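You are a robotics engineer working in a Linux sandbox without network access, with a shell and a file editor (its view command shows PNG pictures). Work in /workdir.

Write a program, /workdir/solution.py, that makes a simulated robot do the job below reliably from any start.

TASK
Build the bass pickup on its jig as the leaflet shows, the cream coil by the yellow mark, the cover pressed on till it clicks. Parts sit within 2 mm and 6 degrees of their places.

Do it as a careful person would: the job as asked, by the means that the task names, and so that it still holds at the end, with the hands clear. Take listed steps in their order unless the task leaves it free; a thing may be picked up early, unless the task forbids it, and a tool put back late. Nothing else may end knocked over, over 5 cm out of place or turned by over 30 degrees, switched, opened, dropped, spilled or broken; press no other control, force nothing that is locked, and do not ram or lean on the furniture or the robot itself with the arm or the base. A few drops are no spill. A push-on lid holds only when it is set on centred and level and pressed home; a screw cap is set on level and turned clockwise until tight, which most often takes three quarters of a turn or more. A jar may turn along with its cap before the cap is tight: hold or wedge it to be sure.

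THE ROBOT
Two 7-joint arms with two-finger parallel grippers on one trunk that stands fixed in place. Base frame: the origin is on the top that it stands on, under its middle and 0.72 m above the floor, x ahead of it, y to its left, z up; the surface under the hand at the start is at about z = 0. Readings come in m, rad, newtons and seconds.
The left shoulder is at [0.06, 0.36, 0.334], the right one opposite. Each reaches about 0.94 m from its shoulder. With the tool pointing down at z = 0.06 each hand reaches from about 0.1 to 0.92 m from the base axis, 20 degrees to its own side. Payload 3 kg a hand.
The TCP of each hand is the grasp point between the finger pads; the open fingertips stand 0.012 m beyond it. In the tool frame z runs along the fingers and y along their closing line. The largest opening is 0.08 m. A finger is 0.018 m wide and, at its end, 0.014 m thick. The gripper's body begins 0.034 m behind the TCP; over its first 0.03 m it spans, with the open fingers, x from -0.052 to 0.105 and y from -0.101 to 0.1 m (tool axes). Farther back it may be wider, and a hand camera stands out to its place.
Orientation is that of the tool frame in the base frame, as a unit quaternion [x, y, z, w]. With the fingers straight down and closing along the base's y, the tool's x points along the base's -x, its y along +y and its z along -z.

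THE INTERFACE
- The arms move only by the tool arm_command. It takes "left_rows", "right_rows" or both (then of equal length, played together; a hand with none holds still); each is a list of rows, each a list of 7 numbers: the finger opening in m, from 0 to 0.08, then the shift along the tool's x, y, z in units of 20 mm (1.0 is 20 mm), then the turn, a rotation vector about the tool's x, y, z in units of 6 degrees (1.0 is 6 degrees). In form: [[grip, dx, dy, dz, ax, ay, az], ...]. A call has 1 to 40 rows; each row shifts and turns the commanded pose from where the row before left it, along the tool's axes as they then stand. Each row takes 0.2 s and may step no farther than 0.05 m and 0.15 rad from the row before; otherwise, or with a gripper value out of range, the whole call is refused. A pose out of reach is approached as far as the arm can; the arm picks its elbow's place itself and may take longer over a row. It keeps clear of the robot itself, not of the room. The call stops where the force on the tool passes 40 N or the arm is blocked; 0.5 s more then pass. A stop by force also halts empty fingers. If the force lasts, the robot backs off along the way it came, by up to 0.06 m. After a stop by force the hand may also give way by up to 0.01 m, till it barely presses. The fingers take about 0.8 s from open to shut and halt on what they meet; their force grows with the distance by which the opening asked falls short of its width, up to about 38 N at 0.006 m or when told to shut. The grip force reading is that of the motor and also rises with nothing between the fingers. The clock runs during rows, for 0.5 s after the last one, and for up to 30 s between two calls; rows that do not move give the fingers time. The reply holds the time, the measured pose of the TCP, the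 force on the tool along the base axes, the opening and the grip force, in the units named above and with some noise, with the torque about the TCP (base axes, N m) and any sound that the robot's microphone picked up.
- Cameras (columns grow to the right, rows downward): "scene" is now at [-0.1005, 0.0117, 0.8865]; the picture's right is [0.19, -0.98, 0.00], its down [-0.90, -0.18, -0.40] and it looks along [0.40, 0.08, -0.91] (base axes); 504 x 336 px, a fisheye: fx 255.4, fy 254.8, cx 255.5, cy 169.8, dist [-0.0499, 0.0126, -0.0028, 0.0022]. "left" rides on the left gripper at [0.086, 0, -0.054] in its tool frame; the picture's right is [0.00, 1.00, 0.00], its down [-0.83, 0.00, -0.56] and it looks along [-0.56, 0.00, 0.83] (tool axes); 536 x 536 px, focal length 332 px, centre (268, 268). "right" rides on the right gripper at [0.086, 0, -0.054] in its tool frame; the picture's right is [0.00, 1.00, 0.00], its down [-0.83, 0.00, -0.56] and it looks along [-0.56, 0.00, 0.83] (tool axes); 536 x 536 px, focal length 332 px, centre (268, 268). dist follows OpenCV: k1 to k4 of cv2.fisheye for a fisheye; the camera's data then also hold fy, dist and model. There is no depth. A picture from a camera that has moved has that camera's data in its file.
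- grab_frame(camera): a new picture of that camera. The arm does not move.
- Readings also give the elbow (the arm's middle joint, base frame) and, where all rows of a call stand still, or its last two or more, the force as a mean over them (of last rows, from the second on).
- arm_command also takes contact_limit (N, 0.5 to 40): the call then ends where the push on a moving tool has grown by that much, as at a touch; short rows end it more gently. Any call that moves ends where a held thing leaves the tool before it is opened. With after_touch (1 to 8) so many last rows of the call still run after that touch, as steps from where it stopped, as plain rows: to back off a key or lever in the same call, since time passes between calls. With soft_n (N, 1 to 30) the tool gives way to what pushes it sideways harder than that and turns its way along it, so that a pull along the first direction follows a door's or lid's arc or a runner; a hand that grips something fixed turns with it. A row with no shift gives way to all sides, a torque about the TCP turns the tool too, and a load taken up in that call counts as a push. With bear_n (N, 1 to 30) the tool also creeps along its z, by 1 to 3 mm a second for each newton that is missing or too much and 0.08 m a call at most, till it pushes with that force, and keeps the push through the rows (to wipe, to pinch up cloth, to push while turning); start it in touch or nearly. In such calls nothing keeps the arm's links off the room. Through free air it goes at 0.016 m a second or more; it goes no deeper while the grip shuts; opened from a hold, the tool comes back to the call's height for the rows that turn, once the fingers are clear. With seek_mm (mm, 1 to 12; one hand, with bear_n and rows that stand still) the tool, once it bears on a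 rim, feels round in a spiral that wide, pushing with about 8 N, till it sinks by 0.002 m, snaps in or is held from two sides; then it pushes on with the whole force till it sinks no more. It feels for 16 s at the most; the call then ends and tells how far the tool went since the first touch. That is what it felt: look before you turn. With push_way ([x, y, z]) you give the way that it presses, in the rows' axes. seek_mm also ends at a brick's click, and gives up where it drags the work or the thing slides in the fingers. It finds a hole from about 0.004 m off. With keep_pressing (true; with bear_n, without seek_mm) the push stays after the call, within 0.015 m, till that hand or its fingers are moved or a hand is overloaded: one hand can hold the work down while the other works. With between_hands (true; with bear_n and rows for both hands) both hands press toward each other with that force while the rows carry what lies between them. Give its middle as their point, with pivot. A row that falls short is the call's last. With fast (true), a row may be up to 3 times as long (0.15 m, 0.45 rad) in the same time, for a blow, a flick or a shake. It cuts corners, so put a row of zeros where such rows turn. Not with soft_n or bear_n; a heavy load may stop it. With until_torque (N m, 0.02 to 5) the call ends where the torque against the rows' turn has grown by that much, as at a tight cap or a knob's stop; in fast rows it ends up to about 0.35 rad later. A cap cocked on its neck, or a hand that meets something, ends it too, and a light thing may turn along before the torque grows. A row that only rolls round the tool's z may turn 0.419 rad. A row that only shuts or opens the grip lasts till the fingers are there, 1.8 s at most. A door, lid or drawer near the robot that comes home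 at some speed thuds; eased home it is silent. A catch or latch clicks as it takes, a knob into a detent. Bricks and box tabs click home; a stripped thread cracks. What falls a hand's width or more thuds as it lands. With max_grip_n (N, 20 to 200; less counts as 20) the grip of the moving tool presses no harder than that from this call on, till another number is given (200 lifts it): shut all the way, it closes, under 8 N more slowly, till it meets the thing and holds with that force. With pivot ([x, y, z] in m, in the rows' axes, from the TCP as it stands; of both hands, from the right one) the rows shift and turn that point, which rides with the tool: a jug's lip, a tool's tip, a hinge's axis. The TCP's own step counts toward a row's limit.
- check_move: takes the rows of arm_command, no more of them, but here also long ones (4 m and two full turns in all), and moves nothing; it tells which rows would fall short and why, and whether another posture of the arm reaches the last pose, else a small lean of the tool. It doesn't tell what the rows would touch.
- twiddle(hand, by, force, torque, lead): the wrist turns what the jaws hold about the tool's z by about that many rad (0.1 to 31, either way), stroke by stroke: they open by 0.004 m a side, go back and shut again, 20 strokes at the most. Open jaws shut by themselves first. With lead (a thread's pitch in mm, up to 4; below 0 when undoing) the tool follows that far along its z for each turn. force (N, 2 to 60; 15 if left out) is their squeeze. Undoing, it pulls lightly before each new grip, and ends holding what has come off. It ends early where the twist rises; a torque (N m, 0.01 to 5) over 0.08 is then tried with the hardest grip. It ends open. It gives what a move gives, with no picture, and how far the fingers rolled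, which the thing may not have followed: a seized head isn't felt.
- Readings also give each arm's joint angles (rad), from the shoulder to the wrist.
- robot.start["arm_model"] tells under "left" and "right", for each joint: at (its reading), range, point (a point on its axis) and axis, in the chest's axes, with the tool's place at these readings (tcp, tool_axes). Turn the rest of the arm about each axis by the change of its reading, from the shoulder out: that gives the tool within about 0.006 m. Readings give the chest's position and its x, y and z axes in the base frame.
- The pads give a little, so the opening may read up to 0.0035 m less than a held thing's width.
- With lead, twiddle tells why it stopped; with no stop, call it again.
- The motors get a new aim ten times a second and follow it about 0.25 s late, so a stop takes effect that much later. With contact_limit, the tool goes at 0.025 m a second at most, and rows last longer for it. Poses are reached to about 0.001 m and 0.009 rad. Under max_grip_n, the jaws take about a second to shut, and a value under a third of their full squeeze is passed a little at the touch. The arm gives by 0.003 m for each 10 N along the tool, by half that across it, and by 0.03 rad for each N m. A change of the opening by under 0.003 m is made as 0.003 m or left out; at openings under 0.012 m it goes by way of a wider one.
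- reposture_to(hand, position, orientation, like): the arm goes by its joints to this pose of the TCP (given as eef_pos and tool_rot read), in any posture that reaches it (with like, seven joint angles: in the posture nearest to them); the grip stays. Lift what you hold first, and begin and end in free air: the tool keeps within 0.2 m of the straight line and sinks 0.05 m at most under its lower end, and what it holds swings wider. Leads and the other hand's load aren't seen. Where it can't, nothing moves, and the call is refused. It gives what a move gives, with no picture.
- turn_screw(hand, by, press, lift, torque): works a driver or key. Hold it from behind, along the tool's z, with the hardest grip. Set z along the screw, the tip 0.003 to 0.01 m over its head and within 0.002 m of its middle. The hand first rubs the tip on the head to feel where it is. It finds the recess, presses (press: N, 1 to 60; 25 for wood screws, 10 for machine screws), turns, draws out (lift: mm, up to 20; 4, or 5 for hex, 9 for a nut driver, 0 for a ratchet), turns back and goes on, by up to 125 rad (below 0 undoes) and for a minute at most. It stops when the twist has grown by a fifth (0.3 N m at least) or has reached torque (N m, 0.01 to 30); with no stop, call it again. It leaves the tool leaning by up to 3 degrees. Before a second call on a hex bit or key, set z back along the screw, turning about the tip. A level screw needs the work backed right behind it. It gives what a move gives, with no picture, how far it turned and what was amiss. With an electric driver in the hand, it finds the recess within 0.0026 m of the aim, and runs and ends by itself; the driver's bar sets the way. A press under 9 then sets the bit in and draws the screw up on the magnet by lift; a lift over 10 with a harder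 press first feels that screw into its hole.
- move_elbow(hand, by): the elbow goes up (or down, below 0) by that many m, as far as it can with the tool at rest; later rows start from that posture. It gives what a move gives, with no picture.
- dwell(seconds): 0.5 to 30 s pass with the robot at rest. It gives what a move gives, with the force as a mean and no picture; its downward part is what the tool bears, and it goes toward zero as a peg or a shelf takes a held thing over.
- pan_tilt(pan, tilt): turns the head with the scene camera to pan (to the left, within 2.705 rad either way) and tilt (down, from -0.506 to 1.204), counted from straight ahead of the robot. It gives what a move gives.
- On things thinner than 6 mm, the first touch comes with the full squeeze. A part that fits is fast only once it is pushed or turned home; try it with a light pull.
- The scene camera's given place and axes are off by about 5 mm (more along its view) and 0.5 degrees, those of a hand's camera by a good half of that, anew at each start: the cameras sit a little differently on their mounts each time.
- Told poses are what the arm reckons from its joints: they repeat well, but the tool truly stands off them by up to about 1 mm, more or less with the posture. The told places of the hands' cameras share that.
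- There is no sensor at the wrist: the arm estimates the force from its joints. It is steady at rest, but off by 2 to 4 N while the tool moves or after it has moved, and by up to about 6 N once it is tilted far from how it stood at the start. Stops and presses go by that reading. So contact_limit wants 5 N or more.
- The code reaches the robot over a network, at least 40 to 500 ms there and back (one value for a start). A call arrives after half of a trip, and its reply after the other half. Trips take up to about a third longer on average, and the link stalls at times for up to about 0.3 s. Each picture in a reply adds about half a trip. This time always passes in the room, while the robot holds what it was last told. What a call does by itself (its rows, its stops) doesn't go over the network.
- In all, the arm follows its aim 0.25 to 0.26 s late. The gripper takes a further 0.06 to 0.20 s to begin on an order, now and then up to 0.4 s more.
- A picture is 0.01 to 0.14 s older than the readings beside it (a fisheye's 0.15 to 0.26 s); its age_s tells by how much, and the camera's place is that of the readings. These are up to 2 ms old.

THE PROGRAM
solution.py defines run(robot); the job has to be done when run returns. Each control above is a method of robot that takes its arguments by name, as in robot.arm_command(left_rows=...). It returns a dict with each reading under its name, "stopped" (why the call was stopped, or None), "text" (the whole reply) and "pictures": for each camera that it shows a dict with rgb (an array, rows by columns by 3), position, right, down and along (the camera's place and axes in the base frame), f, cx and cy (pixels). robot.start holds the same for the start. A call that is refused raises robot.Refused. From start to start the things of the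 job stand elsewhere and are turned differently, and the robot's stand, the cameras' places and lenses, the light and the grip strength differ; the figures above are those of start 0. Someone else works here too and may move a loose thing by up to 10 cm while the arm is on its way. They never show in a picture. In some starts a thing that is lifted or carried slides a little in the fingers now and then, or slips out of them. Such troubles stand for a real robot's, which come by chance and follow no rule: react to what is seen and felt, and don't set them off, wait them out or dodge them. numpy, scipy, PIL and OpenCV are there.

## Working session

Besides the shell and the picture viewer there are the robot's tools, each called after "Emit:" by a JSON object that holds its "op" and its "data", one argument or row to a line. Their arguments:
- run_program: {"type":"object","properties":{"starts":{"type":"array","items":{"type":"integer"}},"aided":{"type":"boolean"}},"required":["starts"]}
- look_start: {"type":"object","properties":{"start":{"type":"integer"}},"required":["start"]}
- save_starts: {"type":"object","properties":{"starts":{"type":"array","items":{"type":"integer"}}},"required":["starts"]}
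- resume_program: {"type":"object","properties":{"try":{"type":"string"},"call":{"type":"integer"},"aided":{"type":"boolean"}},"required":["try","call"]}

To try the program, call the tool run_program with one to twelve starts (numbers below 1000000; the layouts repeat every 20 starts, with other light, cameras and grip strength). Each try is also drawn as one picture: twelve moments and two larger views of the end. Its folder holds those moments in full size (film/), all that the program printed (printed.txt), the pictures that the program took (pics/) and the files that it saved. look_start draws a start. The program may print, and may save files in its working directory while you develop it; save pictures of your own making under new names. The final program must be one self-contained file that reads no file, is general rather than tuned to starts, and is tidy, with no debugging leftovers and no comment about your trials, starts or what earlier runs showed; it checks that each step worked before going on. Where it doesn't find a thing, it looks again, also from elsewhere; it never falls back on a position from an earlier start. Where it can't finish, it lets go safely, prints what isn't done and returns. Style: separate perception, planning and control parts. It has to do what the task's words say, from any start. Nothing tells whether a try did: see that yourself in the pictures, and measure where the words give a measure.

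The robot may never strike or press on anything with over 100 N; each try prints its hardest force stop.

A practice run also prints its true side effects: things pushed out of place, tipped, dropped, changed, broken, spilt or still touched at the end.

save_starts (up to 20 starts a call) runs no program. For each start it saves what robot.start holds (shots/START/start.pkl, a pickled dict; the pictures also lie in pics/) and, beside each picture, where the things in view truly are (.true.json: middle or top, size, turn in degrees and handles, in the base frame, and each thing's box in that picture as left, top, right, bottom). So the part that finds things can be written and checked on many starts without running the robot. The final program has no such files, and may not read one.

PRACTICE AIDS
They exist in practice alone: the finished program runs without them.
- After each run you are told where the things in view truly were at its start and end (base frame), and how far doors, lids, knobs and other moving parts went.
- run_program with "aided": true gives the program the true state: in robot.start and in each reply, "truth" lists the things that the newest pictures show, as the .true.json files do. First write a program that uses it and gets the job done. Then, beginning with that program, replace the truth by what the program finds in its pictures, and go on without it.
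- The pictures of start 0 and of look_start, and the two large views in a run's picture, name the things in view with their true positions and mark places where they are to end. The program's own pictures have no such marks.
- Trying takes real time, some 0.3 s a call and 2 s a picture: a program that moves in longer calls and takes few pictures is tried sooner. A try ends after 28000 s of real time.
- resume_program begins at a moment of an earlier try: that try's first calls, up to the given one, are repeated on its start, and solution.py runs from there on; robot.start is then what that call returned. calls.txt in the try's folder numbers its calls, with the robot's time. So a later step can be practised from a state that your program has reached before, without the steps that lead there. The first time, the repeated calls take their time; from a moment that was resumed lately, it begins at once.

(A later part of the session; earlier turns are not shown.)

View /tmp/m.png

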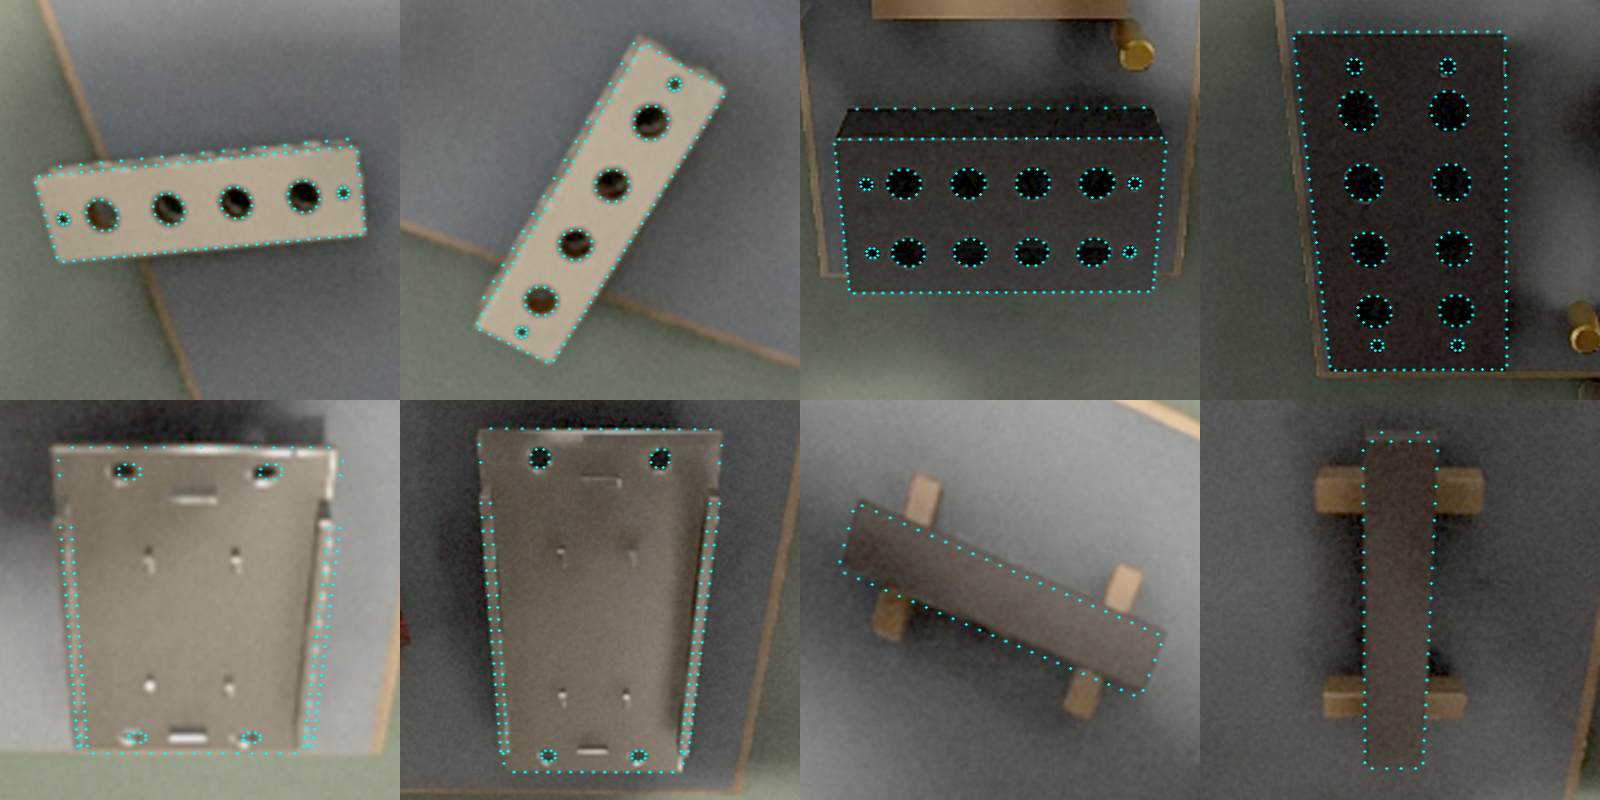

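```bash
cd /workdir && ls && ls src dev runs | head -120 && cat src/*.py
```

```text
data
dev
pics
runs
shots
solution.py
src
start0
truth.py
dev:
collect_v0.py
collect_v1.py
common.py
ctl0.py
dims.py
ds.py
kin0.py
lib0.py
mont.py
t1.py
t2.py
t3.py
t4.py
t5.py
util.py

runs:
002_start0
003_start0
004_start0
005_start0
006_start0
006_start1
007_start0
008_start0
008_start1
008_start2
008_start3
008_start4
008_start5
008_start6
008_start7
008_start8
008_start9
009_start10
009_start11
009_start12
009_start13
009_start14
009_start15
009_start16
009_start17
009_start18
009_start19

src:
a_geometry.py
b_parts.py
c_vision.py
"""Builds the bass pickup on its jig: base plate, ferrite bar, coils, pole pieces and cover."""
import itertools
from dataclasses import dataclass

import cv2
import numpy as np
from scipy import ndimage
from scipy.spatial.transform import Rotation

MM = 0.001
UP = np.array([0.0, 0.0, 1.0])


class Failure(Exception):
    """A step did not work."""


# ======================================================================== geometry
# A pose is a 4 x 4 matrix. Lengths are in metres and angles in degrees.

def shift(x=0.0, y=0.0, z=0.0):
    pose = np.eye(4)
    pose[:3, 3] = x, y, z
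    return pose


def turn(axis, degrees):
    pose = np.eye(4)
    i, j = {"x": (1, 2), "y": (2, 0), "z": (0, 1)}[axis]
    c, s = np.cos(np.radians(degrees)), np.sin(np.radians(degrees))
    pose[i, i], pose[i, j], pose[j, i], pose[j, j] = c, -s, s, c
    return pose


def nudge(step):
    """The pose for three shifts and a rotation vector."""
    pose = shift(*step[:3])
    pose[:3, :3] = cv2.Rodrigues(np.asarray(step[3:], float))[0]
    return pose


def step_of(pose):
    """The inverse of nudge."""
    return np.r_[pose[:3, 3], Rotation.from_matrix(pose[:3, :3]).as_rotvec()]


def inverse(pose):
    result = np.eye(4)
    result[:3, :3] = pose[:3, :3].T
    result[:3, 3] = -pose[:3, :3].T @ pose[:3, 3]
    return result


def carry(pose, points):
    return np.asarray(points) @ pose[:3, :3].T + pose[:3, 3]


def unit(vectors):
    return vectors / np.maximum(np.linalg.norm(vectors, axis=-1, keepdims=True), 1e-12)


def wrap(degrees, period=360.0):
    return (degrees + period / 2) % period - period / 2


def yaw_of(pose):
    return np.degrees(np.arctan2(pose[1, 0], pose[0, 0]))


def tilt_of(pose):
    return np.degrees(np.arccos(np.clip(pose[2, 2], -1, 1)))


def distance(a, b):
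    return np.linalg.norm(a[:3, 3] - b[:3, 3])


def angle(a, b):
    return np.degrees(np.arccos(np.clip((np.trace(a[:3, :3].T @ b[:3, :3]) - 1) / 2, -1, 1)))


def tool_down(position, heading, pitch=0.0):
    """Fingers down and the camera facing along heading; pitch makes the camera look more steeply."""
    return shift(*position) @ turn("z", heading) @ turn("y", 180 + pitch)


# ======================================================================== the parts
# A flat part's frame lies in the middle of its underside, x along its length, z up.
# A pole piece's frame lies in its middle, z along its axis. Figures here are in millimetres.

PINS = [(x, y) for x in (-39.5, 39.5) for y in (-12.0, 12.0)]
BORES = (-28.5, -9.5, 9.5, 28.5)
TOP = [(0, 0, 1), (0, 0, 1)]


def line(start, end, faces=TOP, spacing=3.0, radius=0.0):
    """Samples of a straight edge, one per row: point, tangent, the normals of the two faces that
    meet there, and a radius that is not zero where the edge is the outline of a round rod."""
    start, end = np.array(start, float), np.array(end, float)
    count = max(2, round(np.linalg.norm(end - start) / spacing))
    return [[*(start + (end - start) * (i + 0.5) / count) * MM, *unit(end - start), *faces[0], *faces[1], radius * MM]
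            for i in range(count)]


def circle(x, y, z, radius, count, facing=1):
    return [[(x + radius * np.cos(a)) * MM, (y + radius * np.sin(a)) * MM, z * MM, -np.sin(a), np.cos(a), 0,
             0, 0, facing, 0, 0, facing, 0] for a in (np.arange(count) + 0.5) * 2 * np.pi / count]


def polygon(corners, z, spacing=3.0):
    return [row for a, b in zip(corners, corners[1:] + corners[:1]) for row in line((*a, z), (*b, z), TOP, spacing)]


def rectangle(length, width, z, spacing=3.0):
    x, y = length / 2, width / 2
    return polygon([(-x, -y), (x, -y), (x, y), (-x, y)], z, spacing)


def skirt(length, width, z=0.0, spacing=6.0):
    """The lower edges of a box, each seen only together with its side."""
    rows = rectangle(length, width, z, spacing)
    return [[*row[:6], row[4], -row[3], 0, row[4], -row[3], 0, 0] for row in rows]


def rod(x, y, low, high, radius, spacing):
    return [row for side in (-1, 1) for row in line((x, y, low), (x, y, high), TOP, spacing, side * radius)]


# ======================================================================== perception: matching edges

def sample(image, pixels):
    """The image's values at fractional pixel positions (zero outside of it)."""
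    flat = np.asarray(pixels, np.float32).reshape(-1, 2)
    padded = np.concatenate([flat, np.zeros((-len(flat) % 256, 2), np.float32)]).reshape(-1, 256, 2)
    values = cv2.remap(image, padded, None, cv2.INTER_LINEAR).reshape(len(padded) * 256, -1)
    return values[:len(flat)].reshape(*np.shape(pixels)[:-1], -1)


def blur(image, sigma):
    return cv2.GaussianBlur(image, (0, 0), sigma)


def gradients(image):
    return [cv2.Scharr(image, cv2.CV_32F, dx, 1 - dx, scale=1 / 32) for dx in (1, 0)]


def edge_field(gx, gy, floor):
    """Edge directions as doubled angles: of length one on a clear edge, near zero in noise."""
    xx, yy, xy = (gx * gx).sum(-1), (gy * gy).sum(-1), (gx * gy).sum(-1)
    strength = xx + yy
    total = 0.5 * strength + 0.5 * cv2.dilate(strength, np.ones((3, 3), np.uint8)) + floor
    return np.dstack([(xx - yy) / total, 2 * xy / total])


def camera_pose(picture):
    pose = shift(*picture["position"])
    pose[:3, :3] = Rotation.from_matrix(np.column_stack([picture["right"], picture["down"], picture["along"]])).as_matrix()
    return pose


class Camera:
    """Where a hand camera is told to sit on its tool, and the correction found for that."""

    def __init__(self, picture, tool):
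        self.mount = inverse(tool) @ camera_pose(picture)
        self.correction = np.eye(4)


class View:
    """A hand camera's picture, prepared for matching edges."""

    def __init__(self, picture, camera, tool_position, gap):
        self.camera = camera
        self.tool = camera_pose(picture) @ inverse(camera.mount)
        self.tool[:3, 3] = tool_position
        self.focal, self.centre = picture["f"], np.array([picture["cx"], picture["cy"]]) - 0.5
        self.rgb = np.asarray(picture["rgb"], np.float32)
        tone = np.sqrt(blur(self.rgb, 0.7) + 6.0)
        red, green, blue = cv2.split(tone)
        self.tone = np.dstack([tone.mean(-1), blur(red - green, 0.8), blur((red + green) / 2 - blue, 0.8)])
        self.gx, self.gy = gradients(self.tone)
        self.noise = float(np.median((self.gx ** 2 + self.gy ** 2).sum(-1)[::3, ::3])) + 2e-4
        self.free = self._beside_fingers(gap)
        self._fields = {0: edge_field(self.gx, self.gy, 8 * self.noise) * self.free[..., None]}

    @property
    def pose(self):
        return self.tool @ self.camera.mount @ self.camera.correction

    def project(self, points):
        local = carry(inverse(self.pose), points)
        return local[..., :2] / np.maximum(local[..., 2:], 0.005) * self.focal + self.centre

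    def field(self, sigma):
        if sigma not in self._fields:
            self._fields[sigma] = blur(self._fields[0], sigma) * np.float32(np.hypot(1.0, sigma / 1.3))
        return self._fields[sigma]

    def _beside_fingers(self, gap):
        """A mask of the picture without its rim and the gripper's own fingers."""
        free = np.zeros(self.rgb.shape[:2], np.float32)
        free[4:-24, 4:-4] = 1
        for side in (-1, 1):
            pad = itertools.product((-10, 10), (-0.5, 15), (-7, 13))
            knuckle = itertools.product((-12, 12), (8, 27), (-38, -17))
            wrist = itertools.product((-10, 10), (7, 16), (-6,))
            for corners in (list(pad), [*knuckle, *wrist]):
                points = (np.array(corners) * MM + [0, gap / 2, 0]) * [1, side, 1]
                outline = cv2.convexHull(np.round(self.project(carry(self.tool, points))).astype(np.int32))
                cv2.fillConvexPoly(free, outline, 0)
        return free


def outline(view, edges, poses):
    """For one pose or many: the edge samples' places, pixels, picture normals and visibility."""
    turned = np.swapaxes(poses[..., :3, :3], -1, -2)
    points, tangents = edges[:, :3] @ turned + poses[..., None, :3, 3], edges[:, 3:6] @ turned
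    to_eye = unit(view.pose[:3, 3] - points)
    facing = np.maximum((edges[:, 6:9] @ turned * to_eye).sum(-1), (edges[:, 9:12] @ turned * to_eye).sum(-1))
    radius = edges[:, 12:]
    if radius.any():
        across = np.cross(tangents, to_eye)
        points = points + radius * unit(across)
        facing = np.where(radius[:, 0] != 0, np.linalg.norm(across, axis=-1) - 0.1, facing)
    pixels = view.project(points)
    along = unit(view.project(points + 0.2 * MM * tangents) - pixels)
    seen = np.clip((facing - 0.08) / 0.15, 0, 1) * sample(view.free, pixels)[..., 0]
    return points, pixels, along[..., ::-1] * [1, -1], seen


def agreement(views, edges, poses, sigma=0):
    """How well the pictures' edges follow the model's, from about 0 (chance) to 1."""
    total = weight = 0.0
    for view in views:
        _, pixels, normals, seen = outline(view, edges, poses)
        field = sample(view.field(sigma), pixels)
        nx, ny = normals[..., 0], normals[..., 1]
        total = total + (seen * np.minimum(field[..., 0] * (nx * nx - ny * ny) + field[..., 1] * 2 * nx * ny, 1)).sum(-1)
        weight = weight + seen.sum(-1)
    return total / np.maximum(weight, 0.3 * len(edges) * min(len(views), 3))


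def edge_offsets(view, pixels, normals, reach):
    """Along each normal: how far off the nearest clear edge is in pixels, and how clear it is."""
    steps = np.arange(-reach - 0.5, reach + 0.75, 0.5)
    probes = pixels[:, None] + steps[:, None] * normals[:, None]
    gx, gy = sample(view.gx, probes), sample(view.gy, probes)
    nx, ny = normals[:, None, :1], normals[:, None, 1:]
    across, along = ((gx * nx + gy * ny) ** 2).sum(-1), ((gy * nx - gx * ny) ** 2).sum(-1)
    clear = np.maximum(across - 2 * along, 0) / (across + along + 8 * view.noise) * sample(view.free, probes)[..., 0]
    slope = ndimage.convolve1d(np.sqrt(across), [0.25, 0.5, 0.25], axis=1, mode="nearest")
    before, here, after = slope[:, :-2], slope[:, 1:-1], slope[:, 2:]
    clear = clear[:, 1:-1] * ((here >= before) & (here > after))
    best = np.arange(len(pixels)), (clear * here ** 0.3 * np.exp(-0.7 * (steps[1:-1] / reach) ** 2)).argmax(1)
    peak = 0.25 * (before - after)[best] / np.minimum((before - 2 * here + after)[best], -1e-9)
    return steps[1:-1][best[1]] + np.clip(peak, -0.25, 0.25), clear[best]


def edge_equations(view, edges, pose, reach):
    """Weighted linear equations that tie edge offsets to small moves of the part and the camera."""
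    points, pixels, normals, seen = outline(view, edges, pose)
    offsets, clear = edge_offsets(view, pixels, normals, reach)
    weights = np.sqrt(seen * clear / (1 + (offsets / (0.45 * reach)) ** 2) ** 2)
    eye = view.pose
    in_camera, in_part = carry(inverse(eye), points), carry(inverse(pose), points)
    depth = in_camera[:, 2:]
    pull = np.c_[normals, -(normals * in_camera[:, :2]).sum(1, keepdims=True) / depth] * view.focal / depth
    pull_on_part = pull @ eye[:3, :3].T @ pose[:3, :3]
    by_part = np.c_[pull_on_part, np.cross(in_part, pull_on_part)]
    by_camera = -np.c_[pull, np.cross(in_camera, pull)]
    return by_part * weights[:, None], by_camera * weights[:, None], offsets * weights


def leeway(x, y, z, about_x, about_y, about_z):
    """How far a pose may be off along its own axes (mm) and about them (degrees)."""
    return np.maximum(np.r_[np.array([x, y, z]) * MM, np.radians([about_x, about_y, about_z])], 1e-7)


def refine(views, edges, pose, slack, prior=None, reaches=(4, 3, 2, 1.5, 1.5)):
    """Pulls a pose that is nearly right onto the pictures' edges."""
    prior = pose if prior is None else prior
    for reach in reaches:
        by_part, _, offsets = map(np.concatenate, zip(*(edge_equations(view, edges, pose, reach) for view in views)))
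        step = np.linalg.solve(by_part.T @ by_part + np.diag(slack ** -2.0),
                               by_part.T @ offsets - step_of(inverse(prior) @ pose) / slack ** 2)
        pose = pose @ nudge(step)
    return pose


def search(views, edges, pose, slack, sigmas=(5, 5, 3, 3, 1.5, 1.5), count=160):
    """Finds the best match near a rough pose by sampling ever more narrowly around it."""
    random = np.random.default_rng(0)
    edges = edges[random.permutation(len(edges))[:90]]
    mean, spread = np.zeros(6), np.eye(6)
    for sigma in sigmas:
        trials = np.vstack([mean, random.multivariate_normal(mean, spread, count)])
        moves = np.tile(np.eye(4), (len(trials), 1, 1))
        moves[:, :3, 3] = trials[:, :3] * slack[:3]
        moves[:, :3, :3] = Rotation.from_rotvec(trials[:, 3:] * slack[3:]).as_matrix()
        scores = agreement(views, edges, pose @ moves, sigma) - 0.002 * (trials ** 2).sum(1)
        best = trials[np.argsort(-scores)[:count // 10]]
        spread = 0.7 * (best - mean).T @ (best - mean) / len(best) + 0.15 * spread
        mean = best[:len(best) // 2].mean(0)
    return pose @ nudge(mean * slack)


def calibrate(camera, views, edges, pose, slack):
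    """Fits the camera's correction and a fixed thing's pose to views from several sides."""
    prior, slack = pose, np.r_[slack, leeway(4, 4, 4, 0.5, 0.5, 0.5)]
    for reach in (16, 12, 9, 6, 4, 3, 2, 1.5, 1.5, 1.5):
        by_part, by_camera, offsets = map(np.concatenate, zip(*(edge_equations(view, edges, pose, reach) for view in views)))
        both = np.c_[by_part, by_camera]
        drift = np.r_[step_of(inverse(prior) @ pose), step_of(camera.correction)]
        step = np.linalg.solve(both.T @ both + np.diag(slack ** -2.0), both.T @ offsets - drift / slack ** 2)
        pose, camera.correction = pose @ nudge(step[:6]), camera.correction @ nudge(step[6:])
    return pose
```

```bash
cd /workdir && cat dev/common.py dev/ds.py dev/dims.py dev/mont.py dev/util.py; cat dev/collect_v1.py
```

```text
import pickle,sys,glob,time
sys.path.insert(0,'/workdir/dev')
from ds import *
from PIL import Image
for _f in sorted(glob.glob('/workdir/src/*.py')): exec(compile(open(_f).read(),_f,'exec'))
np.set_printoptions(suppress=True,linewidth=200,precision=2)
def cam(s,side):
    st=pickle.load(open(f'/workdir/shots/{s}/start.pkl','rb'))
    T=shift(*st[side+'_eef_pos']);T[:3,:3]=Rotation.from_quat(st[side+'_tool_rot']).as_matrix()
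    return Camera(st['pictures'][side],T)
def ccam(s,side):
    c=cam(s,side);c.correction=pickle.load(open('/workdir/data/cal.pkl','rb'))[s,side][0];return c
def view(s,n,c):
    d=load(s,n);return View(list(d['pictures'].values())[0],c,d['tool'][:3,3],d['gap'])
def thing(s,name): return [t for t in truth(s) if name in t['name']][0]
def tpose(t,z=None): return shift(*t['centre'][:2],t['foot_top_z'][0] if z is None else z)@turn('z',t['yaw'])
def gam(rgb,g=0.55): return np.ascontiguousarray((255*(np.clip(rgb,0,255)/255.)**g).astype(np.uint8))
def draw(v,items,size=400,pad=14,g=0.55,full=False):
    px=[outline(v,e,p) for e,p in items]
    allp=np.concatenate([p[1] for p in px]) if px else np.zeros((1,2))
    c=(allp.min(0)+allp.max(0))/2;h=min((allp.max(0)-allp.min(0)).max()/2+pad,400)
    if full: c=np.array([267.5,267.5]);h=268
    k=size/(2*h);M=np.array([[k,0,size/2-k*c[0]],[0,k,size/2-k*c[1]]])
    im=cv2.warpAffine(gam(v.rgb,g),M,(size,size),flags=cv2.INTER_CUBIC)
    for i,(_,p,n,sn) in enumerate(px):
        for q in (p[sn>0.3]-c)*k+size/2: cv2.circle(im,(int(q[0]*8),int(q[1]*8)),7,[(0,255,255),(255,0,255),(0,255,0),(255,255,0)][i%4],-1,cv2.LINE_AA,3)
    return im
def sheet(ims,cols,f='/tmp/m.png'):
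    ims=list(ims);h=max(i.shape[0] for i in ims);w=max(i.shape[1] for i in ims)
    W=np.zeros((h*((len(ims)+cols-1)//cols),w*cols,3),np.uint8)
    for k,i in enumerate(ims): W[h*(k//cols):h*(k//cols)+i.shape[0],w*(k%cols):w*(k%cols)+i.shape[1]]=i
    Image.fromarray(W).save(f)
def label(im,t): cv2.putText(im,str(t),(3,14),0,0.45,(255,255,0),1,cv2.LINE_AA);return im
def fmt(T): s=step_of(T);return np.r_[s[:3]*1000,np.degrees(s[3:])].round(2)
import pickle,glob,numpy as np
def load(s,n): return pickle.load(open(f'/workdir/data/{s}/{n}.pkl','rb'))
def truth(s):
    out={}
    for f in sorted(glob.glob(f'/workdir/data/{s}/*.pkl')):
        for t in pickle.load(open(f,'rb'))['truth']:
            if not any(k[0]==t['name'] and np.linalg.norm(np.array(k[1])-t['centre'])<0.003 for k in out): out[(t['name'],tuple(t['centre']))]=t
    return list(out.values())
from common import *
def fitdims(model,p0,insts,slack,iters=4,withcam=False,sd=1.0):
    names=list(p0);p=np.array([p0[n] for n in names],float);pp=p.copy()
    mk=lambda p:np.array(model(**dict(zip(names,p))))
    for it in range(iters):
        E=mk(p);Es=[mk(p+0.002*np.eye(len(p))[k]) for k in range(len(p))]
        H=np.eye(len(p))/sd**2*len(insts);g=-H@(p-pp);sc=[]
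        for I in insts:
            V,P=I[0],I[1]
            if len(I)==2: I.append(P)
            P=I[1]=calibrate(V[0].camera,V,E,I[2],slack) if withcam else refine(V,E,P,slack,I[2])
            sc.append(agreement(V,E,P))
            A=[];B=[];r=[]
            for v in V:
                reach=2.5 if it<2 else 1.5
                a,c,o=edge_equations(v,E,P,reach)
                _,px,n,seen=outline(v,E,P);off,cl=edge_offsets(v,px,n,reach);w=np.sqrt(seen*cl/(1+(off/(0.45*reach))**2)**2)
                B.append(np.stack([((outline(v,e,P)[1]-px)*n).sum(1)/0.002*w for e in Es],1));A.append(np.c_[a,c] if withcam else a);r.append(o)
            A,B,r=map(np.concatenate,(A,B,r))
            sl=np.r_[slack,leeway(4,4,4,.5,.5,.5)] if withcam else slack
            N=np.linalg.inv(A.T@A+np.diag(sl**-2.))
            H+=B.T@B-B.T@A@N@A.T@B;g+=B.T@r
        p=p+1.5*np.linalg.solve(H,g)
    print(round(np.mean(sc),3),round(np.min(sc),3),{n:round(float(x),2) for n,x in zip(names,p)})
    return mk(p)
import sys,pickle
from PIL import Image
def load(f):
    if f.endswith('.pkl'):
        d=pickle.load(open(f,'rb')); 
        if 'pictures' in d: d=list(d['pictures'].values())[0]
        return Image.fromarray(d['rgb'])
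    return Image.open(f).convert('RGB')
cols=int(sys.argv[1]); sc=float(sys.argv[2]); rot=int(sys.argv[3])
ims=[load(f).rotate(rot) for f in sys.argv[4:]]
ims=[i.resize((int(i.width*sc),int(i.height*sc)),Image.LANCZOS) for i in ims]
w=max(i.width for i in ims);h=max(i.height for i in ims)
W=Image.new('RGB',(w*cols,h*((len(ims)+cols-1)//cols)))
for k,i in enumerate(ims): W.paste(i,(w*(k%cols),h*(k//cols)))
W.save('/tmp/m.png')
import numpy as np, cv2, pickle
from PIL import Image
def pic(f):
    d=pickle.load(open(f,'rb'))
    return list(d['pictures'].values())[0] if 'pictures' in d else d
def proj(p,X):
    d=np.asarray(X)-p['position']
    z=d@p['along']
    return np.stack([p['cx']-.5+p['f']*(d@p['right'])/z,p['cy']-.5+p['f']*(d@p['down'])/z],-1)
def plane(p,o,u,v,ur,vr,res,gamma=0.6,grid=0.01):
    a=np.arange(ur[0],ur[1],res);b=np.arange(vr[0],vr[1],res)
    X=np.array(o)+a[None,:,None]*np.array(u)+b[:,None,None]*np.array(v)
    m=proj(p,X).astype(np.float32)
    im=cv2.remap(p['rgb'],m[...,0],m[...,1],cv2.INTER_CUBIC)
    im=np.ascontiguousarray((255*(im/255.)**gamma).astype(np.uint8))
    if grid:
      for x in np.arange(np.ceil(ur[0]/grid),ur[1]/grid):
        for y in np.arange(np.ceil(vr[0]/grid),vr[1]/grid):
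            c=(int(round((x*grid-ur[0])/res)),int(round((y*grid-vr[0])/res)))
            cv2.drawMarker(im,c,(255,0,0) if x==0 or y==0 else (0,255,255),cv2.MARKER_CROSS,5,1)
    return im
"""Builds the bass pickup on its jig: base plate, ferrite bar, coils, pole pieces and cover."""
import itertools
from dataclasses import dataclass

import cv2
import numpy as np
from scipy import ndimage
from scipy.spatial.transform import Rotation

MM = 0.001
UP = np.array([0.0, 0.0, 1.0])


class Failure(Exception):
    """A step did not work."""


# ======================================================================== geometry
# A pose is a 4 x 4 matrix. Lengths are in metres and angles in degrees.

def shift(x=0.0, y=0.0, z=0.0):
    pose = np.eye(4)
    pose[:3, 3] = x, y, z
    return pose


def turn(axis, degrees):
    pose = np.eye(4)
    i, j = {"x": (1, 2), "y": (2, 0), "z": (0, 1)}[axis]
    c, s = np.cos(np.radians(degrees)), np.sin(np.radians(degrees))
    pose[i, i], pose[i, j], pose[j, i], pose[j, j] = c, -s, s, c
    return pose


def nudge(step):
    """The pose for three shifts and a rotation vector."""
    pose = shift(*step[:3])
    pose[:3, :3] = cv2.Rodrigues(np.asarray(step[3:], float))[0]
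    return pose


def step_of(pose):
    """The inverse of nudge."""
    return np.r_[pose[:3, 3], Rotation.from_matrix(pose[:3, :3]).as_rotvec()]


def inverse(pose):
    result = np.eye(4)
    result[:3, :3] = pose[:3, :3].T
    result[:3, 3] = -pose[:3, :3].T @ pose[:3, 3]
    return result


def carry(pose, points):
    return np.asarray(points) @ pose[:3, :3].T + pose[:3, 3]


def unit(vectors):
    return vectors / np.maximum(np.linalg.norm(vectors, axis=-1, keepdims=True), 1e-12)


def wrap(degrees, period=360.0):
    return (degrees + period / 2) % period - period / 2


def yaw_of(pose):
    return np.degrees(np.arctan2(pose[1, 0], pose[0, 0]))


def tilt_of(pose):
    return np.degrees(np.arccos(np.clip(pose[2, 2], -1, 1)))


def distance(a, b):
    return np.linalg.norm(a[:3, 3] - b[:3, 3])


def angle(a, b):
    return np.degrees(np.arccos(np.clip((np.trace(a[:3, :3].T @ b[:3, :3]) - 1) / 2, -1, 1)))


def tool_down(position, heading, pitch=0.0):
    """Fingers down and the camera facing along heading; pitch makes the camera look more steeply."""
    return shift(*position) @ turn("z", heading) @ turn("y", 180 + pitch)


class Kinematics:
    def __init__(self, start, side):
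        model = start["arm_model"][side]
        chest = shift(*start["chest position"])
        chest[:3, :3] = np.transpose(start["chest axes"])
        self.zero = np.array(model["at"])
        self.low, self.high = np.transpose(model["range"])
        self.points = carry(chest, model["point"])
        self.axes = unit(np.array(model["axis"]) @ chest[:3, :3].T)
        tool = shift(*model["tcp"])
        tool[:3, :3] = Rotation.from_matrix(np.transpose(model["tool_axes"])).as_matrix()
        self.tool = chest @ tool
        self.shoulder = self.points[0]

    def forward(self, joints):
        pose, points, axes = np.eye(4), [], []
        for point, axis, change in zip(self.points, self.axes, joints - self.zero):
            points.append(carry(pose, point))
            axes.append(pose[:3, :3] @ axis)
            joint = nudge(np.r_[point, axis * change])
            joint[:3, 3] -= joint[:3, :3] @ point
            pose = pose @ joint
        return pose @ self.tool, np.array(points), np.array(axes)

    def posture(self, pose):
        way = pose[:3, 3] - self.shoulder
        bearing = np.degrees(np.arctan2(way[1], way[0]))
        middle = np.degrees(self.low[6] + self.high[6]) / 2
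        heading = np.degrees(np.arctan2(-pose[0, 1], pose[1, 1]))
        roll = middle + wrap((heading - bearing) * -np.sign(self.axes[0, 2]) - middle)
        margin = np.array([0.1, 0.1, 0.1, 0.06, 0.1, 0.1, 0.15])
        low, high = self.low + margin, self.high - margin
        low[3] = 0.95
        for swing in (0.0, 0.5, -0.5):
            joints = np.array([np.radians(bearing) * np.sign(self.axes[0, 2]) - swing, 0.2, swing, 2.2, 0.0, 0.7, np.radians(roll)])
            for _ in range(60):
                reached, points, axes = self.forward(joints)
                error = np.r_[pose[:3, 3] - reached[:3, 3], 0.3 * cv2.Rodrigues(pose[:3, :3] @ reached[:3, :3].T)[0].ravel()]
                if np.linalg.norm(error) < 1e-4:
                    return joints
                jacobian = np.vstack([np.cross(axes, reached[:3, 3] - points).T, 0.3 * axes.T])
                step = jacobian.T @ np.linalg.solve(jacobian @ jacobian.T + 1e-4 * np.eye(6), error)
                joints = np.clip(joints + step * min(1.0, 0.3 / np.abs(step).max()), low, high)
        return None

class Arm:
    def __init__(s,robot,side):
        s.robot=robot;s.side=side;s.kin=Kinematics(robot.start,side);s.note(robot.start);s.aim=s.pose;s.grip=0.08
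    def note(s,r):
        s.last=r
        s.pose=shift(*r[s.side+'_eef_pos']);s.pose[:3,:3]=Rotation.from_quat(r[s.side+'_tool_rot']).as_matrix()
        if r['stopped']: s.aim=s.pose; print('STOP',r['stopped'])
    def move(s,*poses,grip=None,step=0.04,**k):
        if grip is not None: s.grip=grip
        rows=[]
        for p in poses:
            d=step_of(inverse(s.aim)@p)
            n=int(max(1,np.ceil(np.linalg.norm(d[:3])/step),np.ceil(np.linalg.norm(d[3:])/0.14)))
            for i in range(n):
                r=step_of(inverse(nudge(d*i/n))@nudge(d*(i+1)/n))
                rows.append([s.grip,*(r[:3]/0.02).tolist(),*(r[3:]/np.radians(6)).tolist()])
            s.aim=p
        for i in range(0,len(rows),40):
            s.note(s.robot.arm_command(**{s.side+'_rows':rows[i:i+40]},**k))
            if s.last['stopped']: break
        s.report('move',poses[-1])
    def report(s,tag,p):
        print(s.side,tag,np.round(p[:3,3],3),np.round((s.pose-p)[:3,3]*1000,1),round(angle(s.pose,p),2),s.last[s.side+'_joint angles'],s.last['time_s'])
    def travel(s,p):
        q=s.kin.posture(p)
        if q is None: print('NOIK',s.side,p[:3,3]); return False
        try: r=s.robot.reposture_to(hand=s.side,position=p[:3,3].tolist(),orientation=Rotation.from_matrix(p[:3,:3]).as_quat().tolist(),like=q.tolist())
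        except s.robot.Refused as e: 
            print('refused'); s.move(p)
            if distance(s.pose,p)>0.003: s.aim=s.pose; print('short')
            return True
        s.aim=p; s.note(r); s.report('travel',p); return True
    def snap(s,name):
        import pickle
        r=s.robot.grab_frame(camera=s.side)
        r['tool']=s.pose; r['gap']=s.last[s.side+'_finger_gap']
        pickle.dump(r,open(name+'.pkl','wb'))
        return r
def looking(target,heading,pitch,dist):
    p=tool_down([0,0,0],heading,pitch)
    at=carry(p,np.array([0.086,0,-0.054])+dist*np.array([-np.sin(np.radians(26)),0,np.cos(np.radians(26))]))
    return shift(*(np.array(target)-at))@p
def run(robot):
    import io,contextlib
    out=io.StringIO()
    with contextlib.redirect_stdout(out): run2(robot)
    open('log.txt','w').write(out.getvalue())
    for l in out.getvalue().splitlines():
        if l[:4] in('STOP','NOIK','REFU'): print(l)
def run2(robot):
    L=Arm(robot,'left');R=Arm(robot,'right')
    J=np.array([t for t in robot.start['truth'] if t['name']=='pickup jig'][0]['centre']);J[2]=0.02
    R.move(shift(0,-0.10,0)@R.aim)
    parkR=tool_down([0.26,-0.68,0.25],-58);parkL=tool_down([0.26,0.68,0.25],58)
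    R.travel(parkR)
    L.move(shift(-0.08,0.06,0)@L.aim)
    L.travel(tool_down([0.29,0.05,0.24],0,15)); L.snap('find')
    L.travel(tool_down([0.27,0.05,0.17],-90,0))
    for i,(h,p,d) in enumerate([(-90,0,0.15),(0,0,0.15),(-180,0,0.15),(-90,18,0.15)]):
        if L.travel(looking(J,h,p,d)): L.snap(f'jl{i}')
    for i,(dx,dy,h,p,d) in enumerate([(-.02,-.17,-90,12,.23),(-.02,-.30,-90,8,.23),(-.02,-.29,-180,15,.21),(-.02,-.17,-180,15,.21),(-.02,-.17,0,12,.21),(-.02,-.29,0,12,.21)]):
        if L.travel(looking(J+[dx,dy,0],h,p,d)): L.snap(f'p{i}')
    L.travel(tool_down([0.30,0.10,0.2],-45,0))
    L.travel(parkL)
    R.travel(tool_down([0.385,-0.36,0.12],0,0))
    R.travel(tool_down([0.27,-0.10,0.12],50,0))
    for i,(h,p,d) in enumerate([(90,0,0.15),(0,0,0.15),(180,0,0.15),(90,18,0.15)]):
        if R.travel(looking(J,h,p,d)): R.snap(f'jr{i}')
    for i,(dx,dy,h,p,d) in enumerate([(.04,.17,90,10,.25),(.04,.28,75,5,.25),(.06,.22,20,10,.23),(-.02,.19,90,0,.14),(-.02,.29,90,0,.14)]):
        if R.travel(looking(J+[dx,dy,0],h,p,d)): R.snap(f'c{i}')
```

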